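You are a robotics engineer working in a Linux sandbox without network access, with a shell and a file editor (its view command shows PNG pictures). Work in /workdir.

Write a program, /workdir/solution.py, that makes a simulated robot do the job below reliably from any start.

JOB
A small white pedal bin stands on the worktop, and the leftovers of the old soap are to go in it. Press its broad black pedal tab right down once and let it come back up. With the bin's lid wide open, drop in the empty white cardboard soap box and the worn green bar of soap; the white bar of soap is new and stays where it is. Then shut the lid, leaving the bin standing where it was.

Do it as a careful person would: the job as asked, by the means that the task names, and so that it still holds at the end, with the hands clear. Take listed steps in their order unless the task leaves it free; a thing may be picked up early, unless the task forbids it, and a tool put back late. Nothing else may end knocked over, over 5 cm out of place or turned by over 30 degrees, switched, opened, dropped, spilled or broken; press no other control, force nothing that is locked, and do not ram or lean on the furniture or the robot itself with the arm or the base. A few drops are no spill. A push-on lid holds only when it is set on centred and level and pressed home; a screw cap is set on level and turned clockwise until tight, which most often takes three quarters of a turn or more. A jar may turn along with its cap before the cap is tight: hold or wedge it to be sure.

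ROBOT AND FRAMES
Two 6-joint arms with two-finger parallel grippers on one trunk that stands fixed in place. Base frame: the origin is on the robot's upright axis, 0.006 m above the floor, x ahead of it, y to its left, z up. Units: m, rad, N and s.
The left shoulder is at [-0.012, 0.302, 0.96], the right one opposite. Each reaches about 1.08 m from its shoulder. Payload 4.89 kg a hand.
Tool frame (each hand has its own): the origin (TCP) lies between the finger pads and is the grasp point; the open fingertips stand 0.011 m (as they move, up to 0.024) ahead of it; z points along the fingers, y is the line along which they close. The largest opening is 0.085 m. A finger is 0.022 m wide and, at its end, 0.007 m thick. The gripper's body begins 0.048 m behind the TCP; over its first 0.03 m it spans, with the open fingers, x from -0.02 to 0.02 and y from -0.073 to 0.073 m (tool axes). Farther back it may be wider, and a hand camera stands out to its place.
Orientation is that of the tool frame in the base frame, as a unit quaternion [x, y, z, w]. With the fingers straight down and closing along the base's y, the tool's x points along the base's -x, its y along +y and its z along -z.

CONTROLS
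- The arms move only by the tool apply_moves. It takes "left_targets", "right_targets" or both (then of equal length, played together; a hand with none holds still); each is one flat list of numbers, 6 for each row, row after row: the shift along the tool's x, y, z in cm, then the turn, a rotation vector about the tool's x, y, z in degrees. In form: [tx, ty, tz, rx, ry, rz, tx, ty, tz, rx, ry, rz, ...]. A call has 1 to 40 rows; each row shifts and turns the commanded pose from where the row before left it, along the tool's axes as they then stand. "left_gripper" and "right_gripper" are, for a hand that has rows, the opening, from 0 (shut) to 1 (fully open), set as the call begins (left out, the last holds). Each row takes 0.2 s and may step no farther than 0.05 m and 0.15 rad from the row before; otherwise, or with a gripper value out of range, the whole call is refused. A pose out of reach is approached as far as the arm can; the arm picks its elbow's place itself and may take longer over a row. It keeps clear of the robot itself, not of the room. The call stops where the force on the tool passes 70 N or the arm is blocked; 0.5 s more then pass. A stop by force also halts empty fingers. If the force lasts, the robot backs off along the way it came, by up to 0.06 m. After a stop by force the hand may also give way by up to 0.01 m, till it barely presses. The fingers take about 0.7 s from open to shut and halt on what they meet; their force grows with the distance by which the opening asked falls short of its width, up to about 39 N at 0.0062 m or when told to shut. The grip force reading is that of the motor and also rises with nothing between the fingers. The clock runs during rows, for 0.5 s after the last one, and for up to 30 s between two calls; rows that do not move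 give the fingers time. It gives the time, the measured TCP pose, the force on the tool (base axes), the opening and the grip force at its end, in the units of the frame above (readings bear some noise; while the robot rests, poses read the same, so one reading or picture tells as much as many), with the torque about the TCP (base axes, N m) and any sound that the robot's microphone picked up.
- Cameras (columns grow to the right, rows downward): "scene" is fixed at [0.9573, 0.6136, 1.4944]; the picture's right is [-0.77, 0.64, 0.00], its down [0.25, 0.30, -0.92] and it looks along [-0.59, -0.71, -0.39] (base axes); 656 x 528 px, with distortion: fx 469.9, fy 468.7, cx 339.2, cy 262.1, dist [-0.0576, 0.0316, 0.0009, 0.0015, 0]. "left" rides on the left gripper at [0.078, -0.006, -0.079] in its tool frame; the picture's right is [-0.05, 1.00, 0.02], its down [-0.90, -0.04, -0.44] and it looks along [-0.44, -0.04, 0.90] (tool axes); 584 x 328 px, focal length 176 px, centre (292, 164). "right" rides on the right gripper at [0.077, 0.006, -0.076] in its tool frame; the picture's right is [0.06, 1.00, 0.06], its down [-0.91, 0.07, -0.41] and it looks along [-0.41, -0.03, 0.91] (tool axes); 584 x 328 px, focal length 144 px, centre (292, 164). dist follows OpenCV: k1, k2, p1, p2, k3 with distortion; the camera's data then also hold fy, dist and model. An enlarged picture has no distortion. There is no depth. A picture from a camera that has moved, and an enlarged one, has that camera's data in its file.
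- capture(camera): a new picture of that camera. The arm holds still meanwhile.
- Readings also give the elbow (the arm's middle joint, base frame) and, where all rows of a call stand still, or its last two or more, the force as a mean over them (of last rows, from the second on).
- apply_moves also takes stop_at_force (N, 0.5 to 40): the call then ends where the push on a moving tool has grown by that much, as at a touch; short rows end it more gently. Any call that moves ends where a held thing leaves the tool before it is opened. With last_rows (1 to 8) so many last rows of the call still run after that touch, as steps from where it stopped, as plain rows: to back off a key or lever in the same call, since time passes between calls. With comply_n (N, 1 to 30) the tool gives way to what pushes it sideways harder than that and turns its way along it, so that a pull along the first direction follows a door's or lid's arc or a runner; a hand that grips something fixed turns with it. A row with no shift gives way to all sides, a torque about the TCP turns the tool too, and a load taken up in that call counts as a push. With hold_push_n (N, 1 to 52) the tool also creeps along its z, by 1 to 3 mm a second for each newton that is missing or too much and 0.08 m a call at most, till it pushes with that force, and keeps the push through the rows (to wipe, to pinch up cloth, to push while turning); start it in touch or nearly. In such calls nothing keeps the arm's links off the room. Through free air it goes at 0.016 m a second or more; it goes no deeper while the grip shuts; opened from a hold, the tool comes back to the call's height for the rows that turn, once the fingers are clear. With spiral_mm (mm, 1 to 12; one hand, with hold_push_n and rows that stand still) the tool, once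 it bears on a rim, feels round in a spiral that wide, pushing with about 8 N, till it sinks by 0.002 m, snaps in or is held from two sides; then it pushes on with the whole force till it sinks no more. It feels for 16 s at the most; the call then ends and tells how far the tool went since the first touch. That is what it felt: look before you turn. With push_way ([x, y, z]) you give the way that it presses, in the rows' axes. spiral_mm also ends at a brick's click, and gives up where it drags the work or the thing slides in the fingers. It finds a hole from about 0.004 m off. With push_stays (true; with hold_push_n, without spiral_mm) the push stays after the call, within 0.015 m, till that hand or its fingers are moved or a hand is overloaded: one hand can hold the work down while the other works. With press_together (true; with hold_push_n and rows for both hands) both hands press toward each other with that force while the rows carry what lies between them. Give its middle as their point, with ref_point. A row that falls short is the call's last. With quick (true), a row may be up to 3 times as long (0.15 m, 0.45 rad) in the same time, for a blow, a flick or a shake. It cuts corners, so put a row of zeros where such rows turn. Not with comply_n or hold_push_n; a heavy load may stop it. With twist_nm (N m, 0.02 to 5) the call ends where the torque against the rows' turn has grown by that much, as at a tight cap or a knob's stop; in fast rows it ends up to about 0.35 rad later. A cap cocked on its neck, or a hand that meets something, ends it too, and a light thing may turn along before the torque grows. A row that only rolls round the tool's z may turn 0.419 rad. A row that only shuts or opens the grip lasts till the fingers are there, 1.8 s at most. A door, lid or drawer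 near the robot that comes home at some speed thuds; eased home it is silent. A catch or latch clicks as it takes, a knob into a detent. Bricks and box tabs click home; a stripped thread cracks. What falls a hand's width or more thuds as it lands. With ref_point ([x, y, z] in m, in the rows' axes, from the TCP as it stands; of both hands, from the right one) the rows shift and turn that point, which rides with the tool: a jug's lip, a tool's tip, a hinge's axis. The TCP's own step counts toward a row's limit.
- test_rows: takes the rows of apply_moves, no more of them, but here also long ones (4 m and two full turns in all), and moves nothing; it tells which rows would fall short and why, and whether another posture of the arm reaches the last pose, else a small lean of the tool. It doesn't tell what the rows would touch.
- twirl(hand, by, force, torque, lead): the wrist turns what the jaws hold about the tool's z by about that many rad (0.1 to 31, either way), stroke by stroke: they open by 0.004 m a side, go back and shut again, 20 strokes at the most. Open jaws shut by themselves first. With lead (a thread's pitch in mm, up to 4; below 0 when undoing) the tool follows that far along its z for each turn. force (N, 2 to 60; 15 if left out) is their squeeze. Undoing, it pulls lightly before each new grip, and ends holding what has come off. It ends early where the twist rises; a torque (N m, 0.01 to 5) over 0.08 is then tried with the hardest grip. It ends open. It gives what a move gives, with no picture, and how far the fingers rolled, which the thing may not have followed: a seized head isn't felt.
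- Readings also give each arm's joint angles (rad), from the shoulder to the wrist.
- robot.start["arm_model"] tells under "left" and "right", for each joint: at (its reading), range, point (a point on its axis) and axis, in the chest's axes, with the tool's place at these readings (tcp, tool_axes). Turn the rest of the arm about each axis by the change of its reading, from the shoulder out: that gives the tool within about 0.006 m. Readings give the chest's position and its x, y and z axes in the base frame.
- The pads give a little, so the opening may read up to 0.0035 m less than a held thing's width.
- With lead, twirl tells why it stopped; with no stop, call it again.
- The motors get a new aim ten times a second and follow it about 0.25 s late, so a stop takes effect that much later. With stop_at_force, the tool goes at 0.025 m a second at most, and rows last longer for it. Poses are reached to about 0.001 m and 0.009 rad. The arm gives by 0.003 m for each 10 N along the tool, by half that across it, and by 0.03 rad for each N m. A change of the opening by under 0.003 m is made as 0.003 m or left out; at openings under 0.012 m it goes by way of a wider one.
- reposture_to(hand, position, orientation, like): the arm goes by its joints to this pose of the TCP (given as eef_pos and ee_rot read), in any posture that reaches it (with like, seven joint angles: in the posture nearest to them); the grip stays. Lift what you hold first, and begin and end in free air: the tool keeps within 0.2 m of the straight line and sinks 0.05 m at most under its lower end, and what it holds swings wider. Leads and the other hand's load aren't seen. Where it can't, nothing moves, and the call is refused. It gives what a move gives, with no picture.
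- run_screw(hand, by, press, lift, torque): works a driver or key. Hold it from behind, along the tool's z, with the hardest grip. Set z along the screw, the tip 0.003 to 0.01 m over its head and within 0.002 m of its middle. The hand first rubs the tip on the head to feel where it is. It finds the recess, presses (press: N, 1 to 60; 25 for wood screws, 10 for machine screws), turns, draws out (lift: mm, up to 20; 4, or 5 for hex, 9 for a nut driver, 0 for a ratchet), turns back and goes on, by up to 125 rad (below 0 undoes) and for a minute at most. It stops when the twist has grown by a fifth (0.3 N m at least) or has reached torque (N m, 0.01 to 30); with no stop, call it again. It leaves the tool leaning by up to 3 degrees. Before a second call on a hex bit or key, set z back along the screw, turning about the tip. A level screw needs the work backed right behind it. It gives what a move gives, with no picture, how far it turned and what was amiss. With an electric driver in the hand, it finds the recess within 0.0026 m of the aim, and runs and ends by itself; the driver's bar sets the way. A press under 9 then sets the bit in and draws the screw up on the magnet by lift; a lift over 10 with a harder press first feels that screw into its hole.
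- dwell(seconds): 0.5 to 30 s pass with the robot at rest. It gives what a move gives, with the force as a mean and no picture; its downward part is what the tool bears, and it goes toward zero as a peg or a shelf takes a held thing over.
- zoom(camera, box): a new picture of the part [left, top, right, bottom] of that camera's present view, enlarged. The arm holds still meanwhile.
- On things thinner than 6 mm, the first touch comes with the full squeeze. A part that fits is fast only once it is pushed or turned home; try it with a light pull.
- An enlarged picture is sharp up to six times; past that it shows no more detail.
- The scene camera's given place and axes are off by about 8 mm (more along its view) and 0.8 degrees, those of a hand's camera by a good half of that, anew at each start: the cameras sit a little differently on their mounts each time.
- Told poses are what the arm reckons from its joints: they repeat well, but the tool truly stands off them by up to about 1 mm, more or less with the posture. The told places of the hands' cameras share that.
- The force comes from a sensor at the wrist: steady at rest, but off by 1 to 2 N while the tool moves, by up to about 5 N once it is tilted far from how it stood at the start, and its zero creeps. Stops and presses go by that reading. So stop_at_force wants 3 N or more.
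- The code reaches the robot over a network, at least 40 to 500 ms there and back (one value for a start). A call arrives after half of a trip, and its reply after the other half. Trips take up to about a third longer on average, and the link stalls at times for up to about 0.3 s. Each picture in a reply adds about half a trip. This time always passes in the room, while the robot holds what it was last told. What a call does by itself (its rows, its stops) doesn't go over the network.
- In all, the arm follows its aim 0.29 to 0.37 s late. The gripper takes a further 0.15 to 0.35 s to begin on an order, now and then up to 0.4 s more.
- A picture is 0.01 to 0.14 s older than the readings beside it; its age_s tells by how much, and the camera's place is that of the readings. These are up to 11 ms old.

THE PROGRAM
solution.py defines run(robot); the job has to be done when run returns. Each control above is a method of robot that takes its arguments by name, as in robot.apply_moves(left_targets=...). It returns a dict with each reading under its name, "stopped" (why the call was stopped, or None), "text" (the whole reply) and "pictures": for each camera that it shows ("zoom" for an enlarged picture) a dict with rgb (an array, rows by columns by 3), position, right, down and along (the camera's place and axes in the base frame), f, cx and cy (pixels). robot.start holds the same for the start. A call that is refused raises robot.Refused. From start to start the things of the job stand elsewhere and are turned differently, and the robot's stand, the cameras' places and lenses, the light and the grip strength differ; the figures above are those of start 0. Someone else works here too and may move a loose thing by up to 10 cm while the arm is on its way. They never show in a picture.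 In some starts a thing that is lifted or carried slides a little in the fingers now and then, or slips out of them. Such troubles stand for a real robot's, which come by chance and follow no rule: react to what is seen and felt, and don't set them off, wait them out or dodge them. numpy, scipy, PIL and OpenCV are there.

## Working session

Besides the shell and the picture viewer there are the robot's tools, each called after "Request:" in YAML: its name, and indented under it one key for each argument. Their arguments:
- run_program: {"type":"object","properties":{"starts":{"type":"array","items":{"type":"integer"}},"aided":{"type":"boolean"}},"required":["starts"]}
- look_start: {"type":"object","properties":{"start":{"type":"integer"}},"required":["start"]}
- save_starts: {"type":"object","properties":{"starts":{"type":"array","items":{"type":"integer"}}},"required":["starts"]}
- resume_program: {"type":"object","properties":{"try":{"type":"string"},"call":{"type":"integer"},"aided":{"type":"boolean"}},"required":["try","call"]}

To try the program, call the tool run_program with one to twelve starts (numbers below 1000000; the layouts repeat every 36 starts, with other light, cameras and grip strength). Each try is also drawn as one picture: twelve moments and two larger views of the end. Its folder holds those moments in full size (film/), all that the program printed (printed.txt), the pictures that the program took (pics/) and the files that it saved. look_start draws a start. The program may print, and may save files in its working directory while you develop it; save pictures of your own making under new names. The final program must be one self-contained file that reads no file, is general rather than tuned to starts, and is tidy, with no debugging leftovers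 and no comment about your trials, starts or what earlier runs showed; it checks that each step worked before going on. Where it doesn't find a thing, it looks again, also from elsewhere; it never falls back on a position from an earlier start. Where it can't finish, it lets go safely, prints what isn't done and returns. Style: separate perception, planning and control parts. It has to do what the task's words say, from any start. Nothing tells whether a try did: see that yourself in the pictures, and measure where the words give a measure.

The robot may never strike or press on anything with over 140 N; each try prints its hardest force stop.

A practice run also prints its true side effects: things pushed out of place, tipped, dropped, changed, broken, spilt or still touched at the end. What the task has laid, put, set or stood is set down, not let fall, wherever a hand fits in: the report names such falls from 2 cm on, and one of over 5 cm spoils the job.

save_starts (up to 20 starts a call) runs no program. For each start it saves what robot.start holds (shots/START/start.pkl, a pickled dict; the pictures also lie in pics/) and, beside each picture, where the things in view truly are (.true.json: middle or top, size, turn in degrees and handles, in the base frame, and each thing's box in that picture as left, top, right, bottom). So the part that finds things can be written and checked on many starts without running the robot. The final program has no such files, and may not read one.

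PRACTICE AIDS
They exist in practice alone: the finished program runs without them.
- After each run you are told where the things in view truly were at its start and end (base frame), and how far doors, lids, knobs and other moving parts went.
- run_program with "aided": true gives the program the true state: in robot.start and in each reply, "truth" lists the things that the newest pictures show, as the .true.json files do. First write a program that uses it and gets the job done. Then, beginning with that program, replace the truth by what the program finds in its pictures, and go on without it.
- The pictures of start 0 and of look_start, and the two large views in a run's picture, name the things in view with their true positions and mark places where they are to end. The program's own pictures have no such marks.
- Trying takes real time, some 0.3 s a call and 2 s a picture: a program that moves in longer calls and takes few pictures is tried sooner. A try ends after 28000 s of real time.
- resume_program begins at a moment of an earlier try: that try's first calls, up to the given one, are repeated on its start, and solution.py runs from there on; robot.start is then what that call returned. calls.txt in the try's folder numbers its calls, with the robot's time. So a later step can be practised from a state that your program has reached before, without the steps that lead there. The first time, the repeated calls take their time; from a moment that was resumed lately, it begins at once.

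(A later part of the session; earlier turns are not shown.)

Request:
run_program:
  starts: [9018,9272,9525,9779,10032,10285,10538,10792,11045,11298,11553,11807]

```text
start 9018: the program ran to its end; ended at 268 s after 104 calls; force stops 0; side effects: none; picture: runs/033_start9018/film.png
truly, at the start (base frame, m): pedal middle [0.438, -0.031, 0.881], turned to -0.0 degrees (shut 0.0, open 6.0); pedal bin lid middle [0.539, 0.033, 1.085], turned to -0.0 degrees (shut 0.0, open 94.0); empty soap box middle [0.456, 0.348, 0.865], turned 69.0 degrees; pedal bin middle [0.54, 0.033, 0.954], turned -58.0 degrees; bar of soap middle [0.516, -0.328, 0.853], turned 159.0 degrees
truly, at the end (base frame, m): pedal middle [0.438, -0.031, 0.881], turned to -0.0 degrees (shut 0.0, open 6.0); pedal bin lid middle [0.539, 0.033, 1.085], turned to -0.0 degrees (shut 0.0, open 94.0); empty soap box middle [0.549, 0.046, 0.889], turned 71.0 degrees; pedal bin middle [0.54, 0.033, 0.954], turned -58.0 degrees; bar of soap middle [0.577, 0.049, 0.91], turned 170.0 degrees
truly, parts that move: pedal turns from 0 (shut) to 6 (open) degrees: -0 at the start, -0 to 6.5 on the way, -0 at the end; pedal bin lid turns from 0 (shut) to 94 (open) degrees: -0 at the start, -0 to 94 on the way, -0 at the end; right wash counter cupboard door turns from 0 (shut) to 94 (open) degrees: 0 at the start, 0 to 0 on the way, 0 at the end; left wash counter cupboard door turns from 0 (shut) to 94 (open) degrees: 0 at the start, 0 to 0 on the way, 0 at the end; top left wash counter drawer slides from 0 (shut) to 605 (open) mm: 0 at the start, 0 to 0 on the way, 0 at the end; second left wash counter drawer slides from 0 (shut) to 605 (open) mm: 0 at the start, 0 to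 0 on the way, 0 at the end; top right wash counter drawer slides from 0 (shut) to 605 (open) mm: 0 at the start, 0 to 0 on the way, 0 at the end; second right wash counter drawer slides from 0 (shut) to 605 (open) mm: -0 at the start, -0 to -0 on the way, -0 at the end
Trying again, as the green soap didn't land in the bin.
The soap box and the green soap are in the bin, and its lid is shut.

start 9272: the program ran to its end; ended at 229 s after 90 calls; force stops 0; side effects: none; picture: runs/033_start9272/film.png
truly, at the start (base frame, m): pedal middle [0.41, 0.088, 0.882], turned to -0.0 degrees (shut 0.0, open 6.0); pedal bin lid middle [0.523, 0.053, 1.086], turned to -0.0 degrees (shut 0.0, open 94.0); empty soap box middle [0.495, 0.228, 0.866], turned 45.0 degrees; pedal bin middle [0.524, 0.053, 0.955], turned -107.0 degrees; bar of soap middle [0.39, -0.157, 0.854], turned 60.0 degrees
truly, at the end (base frame, m): pedal middle [0.41, 0.088, 0.882], turned to -0.0 degrees (shut 0.0, open 6.0); pedal bin lid middle [0.523, 0.053, 1.086], turned to -0.0 degrees (shut 0.0, open 94.0); empty soap box middle [0.538, 0.064, 0.89], turned 36.0 degrees; pedal bin middle [0.524, 0.053, 0.955], turned -107.0 degrees; bar of soap middle [0.552, 0.057, 0.912], turned 99.0 degrees
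truly, parts that move: pedal turns from 0 (shut) to 6 (open) degrees: -0 at the start, -0 to 6.5 on the way, -0 at the end; pedal bin lid turns from 0 (shut) to 94 (open) degrees: -0 at the start, -0 to 94 on the way, -0 at the end; left wash counter cupboard door turns from 0 (shut) to 94 (open) degrees: 0 at the start, 0 to 0 on the way, 0 at the end; top left wash counter drawer slides from 0 (shut) to 605 (open) mm: 0 at the start, 0 to 0 on the way, 0 at the end; right wash counter cupboard door turns from 0 (shut) to 94 (open) degrees: 0 at the start, 0 to 0 on the way, 0 at the end
The soap box and the green soap are in the bin, and its lid is shut.

start 9525: the program ran to its end; ended at 235 s after 88 calls; force stops 0; side effects: none; picture: runs/033_start9525/film.png
truly, at the start (base frame, m): pedal middle [0.538, 0.075, 0.883], turned to -0.0 degrees (shut 0.0, open 6.0); pedal bin lid middle [0.598, -0.027, 1.087], turned to -0.0 degrees (shut 0.0, open 94.0); empty soap box middle [0.521, 0.289, 0.867], turned 25.0 degrees; pedal bin middle [0.599, -0.028, 0.956], turned -150.0 degrees; bar of soap middle [0.444, -0.259, 0.855], turned 148.0 degrees
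truly, at the end (base frame, m): pedal middle [0.538, 0.075, 0.883], turned to -0.0 degrees (shut 0.0, open 6.0); pedal bin lid middle [0.598, -0.027, 1.087], turned to -0.0 degrees (shut 0.0, open 94.0); empty soap box middle [0.608, -0.026, 0.891], turned 18.0 degrees; pedal bin middle [0.599, -0.028, 0.956], turned -150.0 degrees; bar of soap middle [0.621, -0.022, 0.914], turned 135.0 degrees
truly, parts that move: pedal turns from 0 (shut) to 6 (open) degrees: -0 at the start, -0 to 6.5 on the way, -0 at the end; pedal bin lid turns from 0 (shut) to 94 (open) degrees: -0 at the start, -0 to 94 on the way, -0 at the end; left wash counter cupboard door turns from 0 (shut) to 94 (open) degrees: 0 at the start, 0 to 0 on the way, 0 at the end; top left wash counter drawer slides from 0 (shut) to 605 (open) mm: 0 at the start, 0 to 0 on the way, 0 at the end; second left wash counter drawer slides from 0 (shut) to 605 (open) mm: 0 at the start, 0 to 0 on the way, 0 at the end; right wash counter cupboard door turns from 0 (shut) to 94 (open) degrees: 0 at the start, 0 to 0 on the way, 0 at the end; top right wash counter drawer slides from 0 (shut) to 605 (open) mm: 0 at the start, 0 to 0 on the way, 0 at the end; right wall cabinet door turns from 0 (shut) to 108 (open) degrees: 0 at the start, 0 to 0 on the way, 0 at the end
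The soap box and the green soap are in the bin, and its lid is shut.

start 9779: the program ran to its end; ended at 243 s after 89 calls; force stops 0; side effects: none; picture: runs/033_start9779/film.png
truly, at the start (base frame, m): pedal middle [0.485, 0.034, 0.878], turned to -0.0 degrees (shut 0.0, open 6.0); pedal bin lid middle [0.604, 0.026, 1.082], turned to -0.0 degrees (shut 0.0, open 94.0); empty soap box middle [0.521, 0.353, 0.862], turned 70.0 degrees; pedal bin middle [0.605, 0.025, 0.951], turned -94.0 degrees; bar of soap middle [0.583, -0.156, 0.85], turned 95.0 degrees
truly, at the end (base frame, m): pedal middle [0.486, 0.034, 0.878], turned to -0.0 degrees (shut 0.0, open 6.0); pedal bin lid middle [0.604, 0.026, 1.082], turned to -0.0 degrees (shut 0.0, open 94.0); empty soap box middle [0.606, 0.028, 0.886], turned 89.0 degrees; pedal bin middle [0.605, 0.025, 0.951], turned -94.0 degrees; bar of soap middle [0.611, 0.021, 0.907], turned 121.0 degrees
truly, parts that move: pedal turns from 0 (shut) to 6 (open) degrees: -0 at the start, -0 to 6.5 on the way, -0 at the end; pedal bin lid turns from 0 (shut) to 94 (open) degrees: -0 at the start, -0 to 94 on the way, -0 at the end; left wash counter cupboard door turns from 0 (shut) to 94 (open) degrees: 0 at the start, 0 to 0 on the way, 0 at the end; top left wash counter drawer slides from 0 (shut) to 605 (open) mm: 0 at the start, 0 to 0 on the way, 0 at the end; second left wash counter drawer slides from 0 (shut) to 605 (open) mm: 0 at the start, 0 to 0 on the way, 0 at the end; right wash counter cupboard door turns from 0 (shut) to 94 (open) degrees: 0 at the start, 0 to 0 on the way, 0 at the end; top right wash counter drawer slides from 0 (shut) to 605 (open) mm: 0 at the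 start, 0 to 0 on the way, 0 at the end; right wall cabinet door turns from 0 (shut) to 108 (open) degrees: 0 at the start, 0 to 0 on the way, 0 at the end
The soap box and the green soap are in the bin, and its lid is shut.

start 10032: the program ran to its end; ended at 236 s after 85 calls; force stops 0; side effects: none; picture: runs/033_start10032/film.png
truly, at the start (base frame, m): pedal middle [0.59, 0.029, 0.869], turned to -0.0 degrees (shut 0.0, open 6.0); pedal bin lid middle [0.518, -0.066, 1.073], turned to -0.0 degrees (shut 0.0, open 94.0); empty soap box middle [0.385, 0.285, 0.854], turned -86.0 degrees; pedal bin middle [0.517, -0.067, 0.943], turned 143.0 degrees; bar of soap middle [0.533, -0.303, 0.841], turned 45.0 degrees
truly, at the end (base frame, m): pedal middle [0.59, 0.029, 0.869], turned to -0.0 degrees (shut 0.0, open 6.0); pedal bin lid middle [0.518, -0.066, 1.073], turned to -0.0 degrees (shut 0.0, open 94.0); empty soap box middle [0.511, -0.085, 0.878], turned -78.0 degrees; pedal bin middle [0.517, -0.067, 0.943], turned 143.0 degrees; bar of soap middle [0.492, -0.089, 0.899], turned 9.0 degrees
truly, parts that move: pedal turns from 0 (shut) to 6 (open) degrees: -0 at the start, -0 to 6.5 on the way, -0 at the end; pedal bin lid turns from 0 (shut) to 94 (open) degrees: -0 at the start, -0 to 94 on the way, -0 at the end; top left wash counter drawer slides from 0 (shut) to 605 (open) mm: 0 at the start, 0 to 0 on the way, 0 at the end; left wash counter cupboard door turns from 0 (shut) to 94 (open) degrees: 0 at the start, 0 to 0 on the way, 0 at the end; top right wash counter drawer slides from 0 (shut) to 605 (open) mm: 0 at the start, 0 to 0 on the way, 0 at the end; right wash counter cupboard door turns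 from 0 (shut) to 94 (open) degrees: 0 at the start, 0 to 0 on the way, 0 at the end; second right wash counter drawer slides from 0 (shut) to 605 (open) mm: -0 at the start, -0 to -0 on the way, -0 at the end
The soap box and the green soap are in the bin, and its lid is shut.

start 10285: the program ran to its end; ended at 237 s after 88 calls; force stops 0; side effects: none; picture: runs/033_start10285/film.png
truly, at the start (base frame, m): pedal middle [0.633, -0.122, 0.887], turned to -0.0 degrees (shut 0.0, open 6.0); pedal bin lid middle [0.686, -0.016, 1.091], turned to -0.0 degrees (shut 0.0, open 94.0); empty soap box middle [0.446, 0.01, 0.872], turned -125.0 degrees; pedal bin middle [0.686, -0.015, 0.961], turned -26.0 degrees; bar of soap middle [0.448, -0.164, 0.859], turned -40.0 degrees
truly, at the end (base frame, m): pedal middle [0.633, -0.122, 0.887], turned to -0.0 degrees (shut 0.0, open 6.0); pedal bin lid middle [0.686, -0.016, 1.091], turned to -0.0 degrees (shut 0.0, open 94.0); empty soap box middle [0.704, -0.03, 0.896], turned -136.0 degrees; pedal bin middle [0.686, -0.014, 0.961], turned -26.0 degrees; bar of soap middle [0.648, 0.001, 0.883], turned -121.0 degrees
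truly, parts that move: pedal turns from 0 (shut) to 6 (open) degrees: -0 at the start, -0 to 6.5 on the way, -0 at the end; pedal bin lid turns from 0 (shut) to 94 (open) degrees: -0 at the start, -0 to 94 on the way, -0 at the end; left wash counter cupboard door turns from 0 (shut) to 94 (open) degrees: 0 at the start, 0 to 0 on the way, 0 at the end; right wash counter cupboard door turns from 0 (shut) to 94 (open) degrees: 0 at the start, 0 to 0 on the way, 0 at the end; left wall cabinet door turns from 0 (shut) to 108 (open) degrees: 0 at the start, 0 to 0 on the way, 0 at the end
The soap box and the green soap are in the bin, and its lid is shut.

start 10538: the program ran to its end; ended at 301 s after 105 calls; force stops 0; side effects: none; picture: runs/033_start10538/film.png
truly, at the start (base frame, m): pedal middle [0.49, -0.1, 0.884], turned to -0.0 degrees (shut 0.0, open 6.0); pedal bin lid middle [0.498, 0.019, 1.088], turned to -0.0 degrees (shut 0.0, open 94.0); empty soap box middle [0.521, 0.377, 0.869], turned -120.0 degrees; pedal bin middle [0.498, 0.02, 0.958], turned -4.0 degrees; bar of soap middle [0.406, -0.395, 0.856], turned 148.0 degrees
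truly, at the end (base frame, m): pedal middle [0.49, -0.1, 0.884], turned to -0.0 degrees (shut 0.0, open 6.0); pedal bin lid middle [0.498, 0.019, 1.088], turned to -0.0 degrees (shut 0.0, open 94.0); empty soap box middle [0.517, 0.009, 0.893], turned -139.0 degrees; pedal bin middle [0.498, 0.02, 0.958], turned -4.0 degrees; bar of soap middle [0.548, 0.006, 0.914], turned -124.0 degrees
truly, parts that move: pedal turns from 0 (shut) to 6 (open) degrees: -0 at the start, -0 to 6.5 on the way, -0 at the end; pedal bin lid turns from 0 (shut) to 94 (open) degrees: -0 at the start, -0 to 94 on the way, -0 at the end; right wash counter cupboard door turns from 0 (shut) to 94 (open) degrees: 0 at the start, 0 to 0 on the way, 0 at the end; top left wash counter drawer slides from 0 (shut) to 605 (open) mm: 0 at the start, 0 to 0 on the way, 0 at the end; second left wash counter drawer slides from 0 (shut) to 605 (open) mm: 0 at the start, 0 to 0 on the way, 0 at the end; third left wash counter drawer slides from 0 (shut) to 605 (open) mm: 0 at the start, 0 to 0 on the way, 0 at the end; conditioner bottle flip lid turns from 0 (shut) to 150 (open) degrees: -0 at the start, -0 to -0 on the way, -0 at the end; top right wash counter drawer slides from 0 (shut) to 605 (open) mm: 0 at the start, 0 to 0 on the way, 0 at the end
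Trying again, as the right arm was stopped (stopped in row 11 (right hand): the held thing left the tool; the commanded pose is now the measured one).
Trying again, as the green soap didn't land in the bin.
The soap box and the green soap are in the bin, and its lid is shut.

start 10792: the program ran to its end; ended at 273 s after 101 calls; force stops 0; side effects: none; picture: runs/033_start10792/film.png
truly, at the start (base frame, m): pedal middle [0.702, -0.049, 0.88], turned to -0.0 degrees (shut 0.0, open 6.0); pedal bin lid middle [0.65, 0.057, 1.084], turned to -0.0 degrees (shut 0.0, open 94.0); empty soap box middle [0.4, 0.066, 0.865], turned -93.0 degrees; pedal bin middle [0.65, 0.059, 0.954], turned 26.0 degrees; bar of soap middle [0.558, -0.298, 0.852], turned 82.0 degrees
truly, at the end (base frame, m): pedal middle [0.702, -0.049, 0.88], turned to -0.0 degrees (shut 0.0, open 6.0); pedal bin lid middle [0.65, 0.057, 1.084], turned to -0.0 degrees (shut 0.0, open 94.0); empty soap box middle [0.67, 0.063, 0.889], turned -105.0 degrees; pedal bin middle [0.65, 0.059, 0.954], turned 26.0 degrees; bar of soap middle [0.654, 0.078, 0.91], turned 124.0 degrees; right wall cabinet door middle [0.943, -0.149, 1.661], turned to 0.0 degrees (shut 0.0, open 108.0)
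truly, parts that move: pedal turns from 0 (shut) to 6 (open) degrees: -0 at the start, -0 to 6.5 on the way, -0 at the end; pedal bin lid turns from 0 (shut) to 94 (open) degrees: -0 at the start, -0 to 91.8 on the way, -0 at the end; soap pump slides from 0 (shut) to 13 (open) mm: -0 at the start, -0 to -0 on the way, -0 at the end; left wash counter cupboard door turns from 0 (shut) to 94 (open) degrees: 0 at the start, 0 to 0 on the way, 0 at the end; right wash counter cupboard door turns from 0 (shut) to 94 (open) degrees: 0 at the start, 0 to 0 on the way, 0 at the end; top right wash counter drawer slides from 0 (shut) to 605 (open) mm: 0 at the start, 0 to 0 on the way, 0 at the end; second right wash counter drawer slides from 0 (shut) to 605 (open) mm: -0 at the start, -0 to -0 on the way, -0 at the end; right wall cabinet door turns from 0 (shut) to 108 (open) degrees: 0 at the start, 0 to 0 on the way, 0 at the end
Trying again, as the left arm was stopped (stopped in row 8 (left hand): the held thing left the tool; the commanded pose is now the measured one).
Trying again, as the soap box didn't land in the bin.
The soap box and the green soap are in the bin, and its lid is shut.

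start 11045: the program ran to its end; ended at 245 s after 87 calls; force stops 0; side effects: none; picture: runs/033_start11045/film.png
truly, at the start (base frame, m): pedal middle [0.515, -0.018, 0.883], turned to -0.0 degrees (shut 0.0, open 6.0); pedal bin lid middle [0.634, -0.022, 1.087], turned to -0.0 degrees (shut 0.0, open 94.0); empty soap box middle [0.545, 0.35, 0.867], turned -43.0 degrees; pedal bin middle [0.635, -0.022, 0.956], turned -92.0 degrees; bar of soap middle [0.404, -0.528, 0.855], turned -172.0 degrees
truly, at the end (base frame, m): pedal middle [0.515, -0.018, 0.883], turned to -0.0 degrees (shut 0.0, open 6.0); pedal bin lid middle [0.634, -0.022, 1.087], turned to -0.0 degrees (shut 0.0, open 94.0); empty soap box middle [0.629, -0.05, 0.891], turned -15.0 degrees; pedal bin middle [0.635, -0.022, 0.956], turned -92.0 degrees; bar of soap middle [0.654, 0.024, 0.879], turned 169.0 degrees; soap pump middle [0.996, -0.459, 1.151], slid to -0.0 (shut 0.0, open 0.013); measuring jug middle [0.622, -0.449, 0.906], turned -106.0 degrees
truly, parts that move: pedal turns from 0 (shut) to 6 (open) degrees: -0 at the start, -0 to 6.5 on the way, -0 at the end; pedal bin lid turns from 0 (shut) to 94 (open) degrees: -0 at the start, -0 to 94 on the way, -0 at the end; right wall cabinet door turns from 0 (shut) to 108 (open) degrees: 0 at the start, 0 to 0 on the way, 0 at the end; left wash counter cupboard door turns from 0 (shut) to 94 (open) degrees: 0 at the start, 0 to 0 on the way, 0 at the end; top left wash counter drawer slides from 0 (shut) to 605 (open) mm: 0 at the start, 0 to 0 on the way, 0 at the end; conditioner bottle flip lid turns from 0 (shut) to 150 (open) degrees: -0 at the start, -0 to -0 on the way, -0 at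 the end; second left wash counter drawer slides from 0 (shut) to 605 (open) mm: 0 at the start, 0 to 0 on the way, 0 at the end; top right wash counter drawer slides from 0 (shut) to 605 (open) mm: 0 at the start, 0 to 0 on the way, 0 at the end
The soap box and the green soap are in the bin, and its lid is shut.

start 11298: the program ran to its end; ended at 305 s after 97 calls; force stops 0; side effects: none; picture: runs/033_start11298/film.png
truly, at the start (base frame, m): pedal middle [0.762, -0.034, 0.887], turned to -0.0 degrees (shut 0.0, open 6.0); pedal bin lid middle [0.692, 0.062, 1.091], turned to -0.0 degrees (shut 0.0, open 94.0); empty soap box middle [0.478, 0.191, 0.871], turned 15.0 degrees; pedal bin middle [0.692, 0.063, 0.96], turned 36.0 degrees; bar of soap middle [0.539, -0.374, 0.859], turned 116.0 degrees
truly, at the end (base frame, m): pedal middle [0.762, -0.034, 0.887], turned to -0.0 degrees (shut 0.0, open 6.0); pedal bin lid middle [0.692, 0.062, 1.091], turned to -0.0 degrees (shut 0.0, open 94.0); empty soap box middle [0.704, 0.069, 0.895], turned 23.0 degrees; pedal bin middle [0.692, 0.063, 0.96], turned 36.0 degrees; bar of soap middle [0.675, 0.071, 0.916], turned 99.0 degrees
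truly, parts that move: pedal turns from 0 (shut) to 6 (open) degrees: -0 at the start, -0 to 6.5 on the way, -0 at the end; pedal bin lid turns from 0 (shut) to 94 (open) degrees: -0 at the start, -0 to 92.2 on the way, -0 at the end; soap pump slides from 0 (shut) to 13 (open) mm: -0 at the start, -0 to -0 on the way, -0 at the end; left wash counter cupboard door turns from 0 (shut) to 94 (open) degrees: 0 at the start, 0 to 0 on the way, 0 at the end; top left wash counter drawer slides from 0 (shut) to 605 (open) mm: 0 at the start, 0 to 0 on the way, 0 at the end; top right wash counter drawer slides from 0 (shut) to 605 (open) mm: 0 at the start, 0 to 0 on the way, 0 at the end; second right wash counter drawer slides from 0 (shut) to 605 (open) mm: -0 at the start, -0 to -0 on the way, -0 at the end; right wash counter cupboard door turns from 0 (shut) to 94 (open) degrees: 0 at the start, 0 to 0 on the way, 0 at the end
Trying again, as the lid can't be made out.
The soap box and the green soap are in the bin, and its lid is shut.

start 11553: the program ran to its end; ended at 254 s after 96 calls; force stops 0; side effects: none; picture: runs/033_start11553/film.png
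truly, at the start (base frame, m): pedal middle [0.627, 0.161, 0.879], turned to -0.0 degrees (shut 0.0, open 6.0); pedal bin lid middle [0.636, 0.043, 1.083], turned to -0.0 degrees (shut 0.0, open 94.0); empty soap box middle [0.511, 0.27, 0.863], turned 163.0 degrees; pedal bin middle [0.636, 0.041, 0.952], turned -176.0 degrees; bar of soap middle [0.418, -0.22, 0.851], turned 38.0 degrees
truly, at the end (base frame, m): pedal middle [0.627, 0.161, 0.879], turned to -0.0 degrees (shut 0.0, open 6.0); pedal bin lid middle [0.636, 0.043, 1.083], turned to -0.0 degrees (shut 0.0, open 94.0); empty soap box middle [0.641, 0.04, 0.887], turned 169.0 degrees; pedal bin middle [0.636, 0.041, 0.952], turned -176.0 degrees; bar of soap middle [0.681, 0.029, 0.909], turned 32.0 degrees
truly, parts that move: pedal turns from 0 (shut) to 6 (open) degrees: -0 at the start, -0 to 6.5 on the way, -0 at the end; pedal bin lid turns from 0 (shut) to 94 (open) degrees: -0 at the start, -0 to 94 on the way, -0 at the end; top left wash counter drawer slides from 0 (shut) to 605 (open) mm: 0 at the start, 0 to 0 on the way, 0 at the end; left wash counter cupboard door turns from 0 (shut) to 94 (open) degrees: 0 at the start, 0 to 0 on the way, 0 at the end; right wall cabinet door turns from 0 (shut) to 108 (open) degrees: 0 at the start, 0 to 0 on the way, 0 at the end; second left wash counter drawer slides from 0 (shut) to 605 (open) mm: 0 at the start, 0 to 0 on the way, 0 at the end; right wash counter cupboard door turns from 0 (shut) to 94 (open) degrees: 0 at the start, 0 to 0 on the way, 0 at the end
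The soap box and the green soap are in the bin, and its lid is shut.

start 11807: the program ran to its end; ended at 241 s after 89 calls; force stops 0; side effects: none; picture: runs/033_start11807/film.png
truly, at the start (base frame, m): pedal middle [0.445, -0.032, 0.88], turned to -0.0 degrees (shut 0.0, open 6.0); pedal bin lid middle [0.521, -0.123, 1.084], turned to -0.0 degrees (shut 0.0, open 94.0); empty soap box middle [0.529, 0.159, 0.864], turned 3.0 degrees; pedal bin middle [0.522, -0.125, 0.953], turned -140.0 degrees; bar of soap middle [0.464, -0.565, 0.852], turned 88.0 degrees
truly, at the end (base frame, m): pedal middle [0.445, -0.032, 0.88], turned to -0.0 degrees (shut 0.0, open 6.0); pedal bin lid middle [0.521, -0.124, 1.084], turned to -0.0 degrees (shut 0.0, open 94.0); empty soap box middle [0.507, -0.132, 0.888], turned 20.0 degrees; pedal bin middle [0.522, -0.125, 0.953], turned -140.0 degrees; bar of soap middle [0.475, -0.142, 0.909], turned 85.0 degrees
truly, parts that move: pedal turns from 0 (shut) to 6 (open) degrees: -0 at the start, -0 to 6.5 on the way, -0 at the end; pedal bin lid turns from 0 (shut) to 94 (open) degrees: -0 at the start, -0 to 94 on the way, -0 at the end; left wash counter cupboard door turns from 0 (shut) to 94 (open) degrees: 0 at the start, 0 to 0 on the way, 0 at the end; top left wash counter drawer slides from 0 (shut) to 605 (open) mm: 0 at the start, 0 to 0 on the way, 0 at the end; top right wash counter drawer slides from 0 (shut) to 605 (open) mm: 0 at the start, 0 to 0 on the way, 0 at the end; second right wash counter drawer slides from 0 (shut) to 605 (open) mm: -0 at the start, -0 to -0 on the way, -0 at the end
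The soap box and the green soap are in the bin, and its lid is shut.
```

```bash
cd /workdir; md5sum solution.py dev/final_032.py; grep -nE "open\(|pickle|truth|imwrite|\.save|TODO|debug" solution.py; grep -n "print(" solution.py; grep -H "Trying\|Note\|Stopping" runs/03[23]_start*/printed.txt | cut -c1-120
```

```text
f67ab66db9b7b26c2d7d2e604b404b84  solution.py
f67ab66db9b7b26c2d7d2e604b404b84  dev/final_032.py
1364:            print(f"Trying again, as {setback}.")
1708:        print(f"Note: {item.name} fell over the bin's mouth and doesn't lie near by, but can't be made out inside.")
1731:            print(f"Stopping, as {trouble}. Not done: {', '.join(name for name, *_ in steps[index:])}.")
1733:    print("The soap box and the green soap are in the bin, and its lid is shut.")
runs/032_start4320/printed.txt:Trying again, as the fingers didn't close on the soap box.
runs/032_start4681/printed.txt:Trying again, as the green soap didn't land in the bin.
runs/032_start5042/printed.txt:Trying again, as the left arm was stopped (stopped in row 12 (left hand): the held thing 
runs/032_start5042/printed.txt:Trying again, as the soap box didn't land in the bin.
runs/032_start5042/printed.txt:Trying again, as the green soap didn't land in the bin.
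runs/032_start6127/printed.txt:Trying again, as the green soap didn't land in the bin.
runs/033_start10538/printed.txt:Trying again, as the right arm was stopped (stopped in row 11 (right hand): the held thi
runs/033_start10538/printed.txt:Trying again, as the green soap didn't land in the bin.
runs/033_start10792/printed.txt:Trying again, as the left arm was stopped (stopped in row 8 (left hand): the held thing 
runs/033_start10792/printed.txt:Trying again, as the soap box didn't land in the bin.
runs/033_start11298/printed.txt:Trying again, as the lid can't be made out.
runs/033_start9018/printed.txt:Trying again, as the green soap didn't land in the bin.
```

View /workdir/runs/033_start9018/film.png

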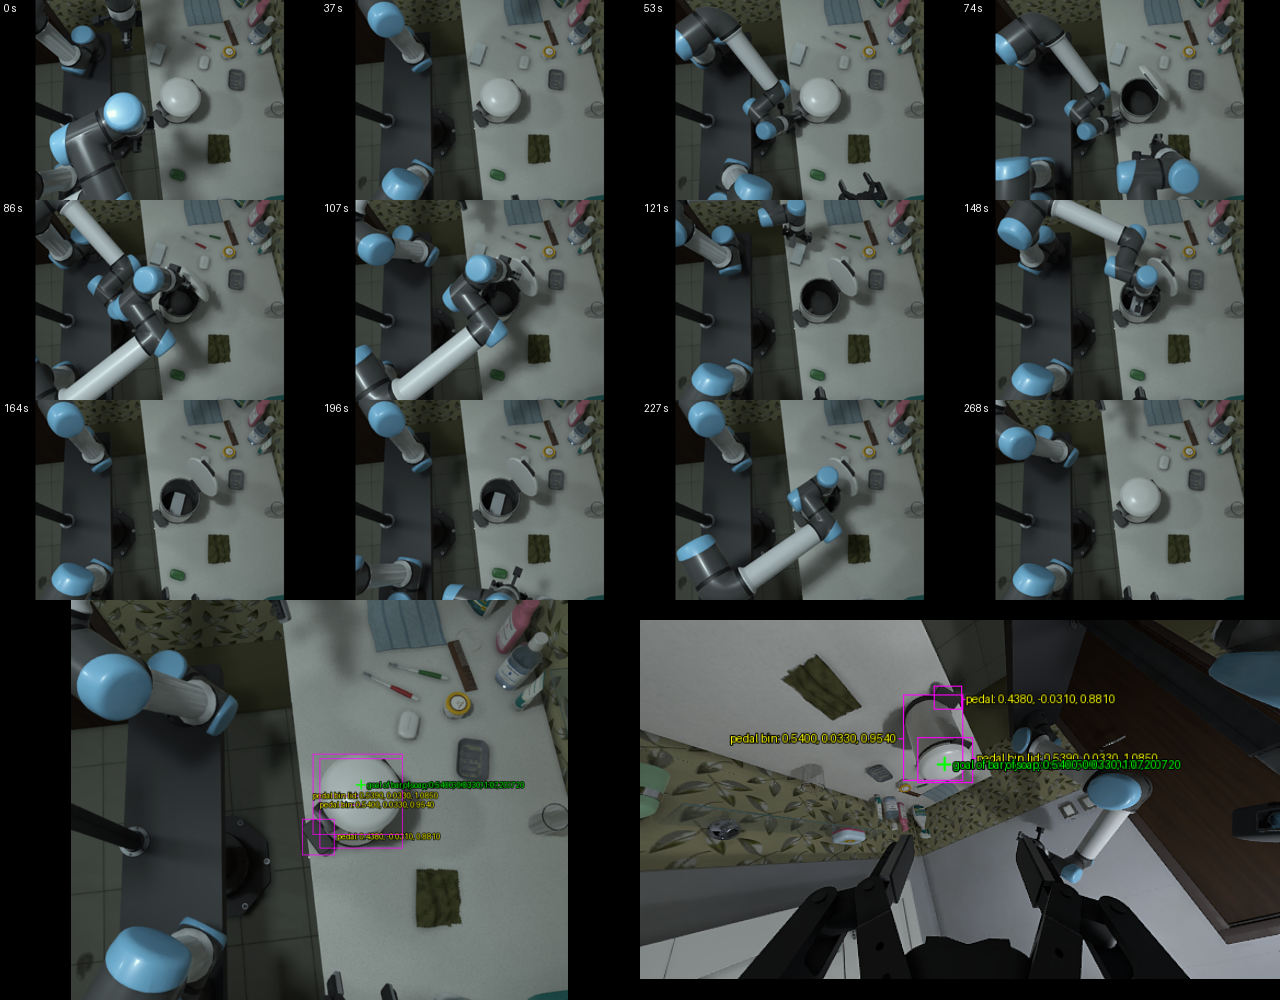

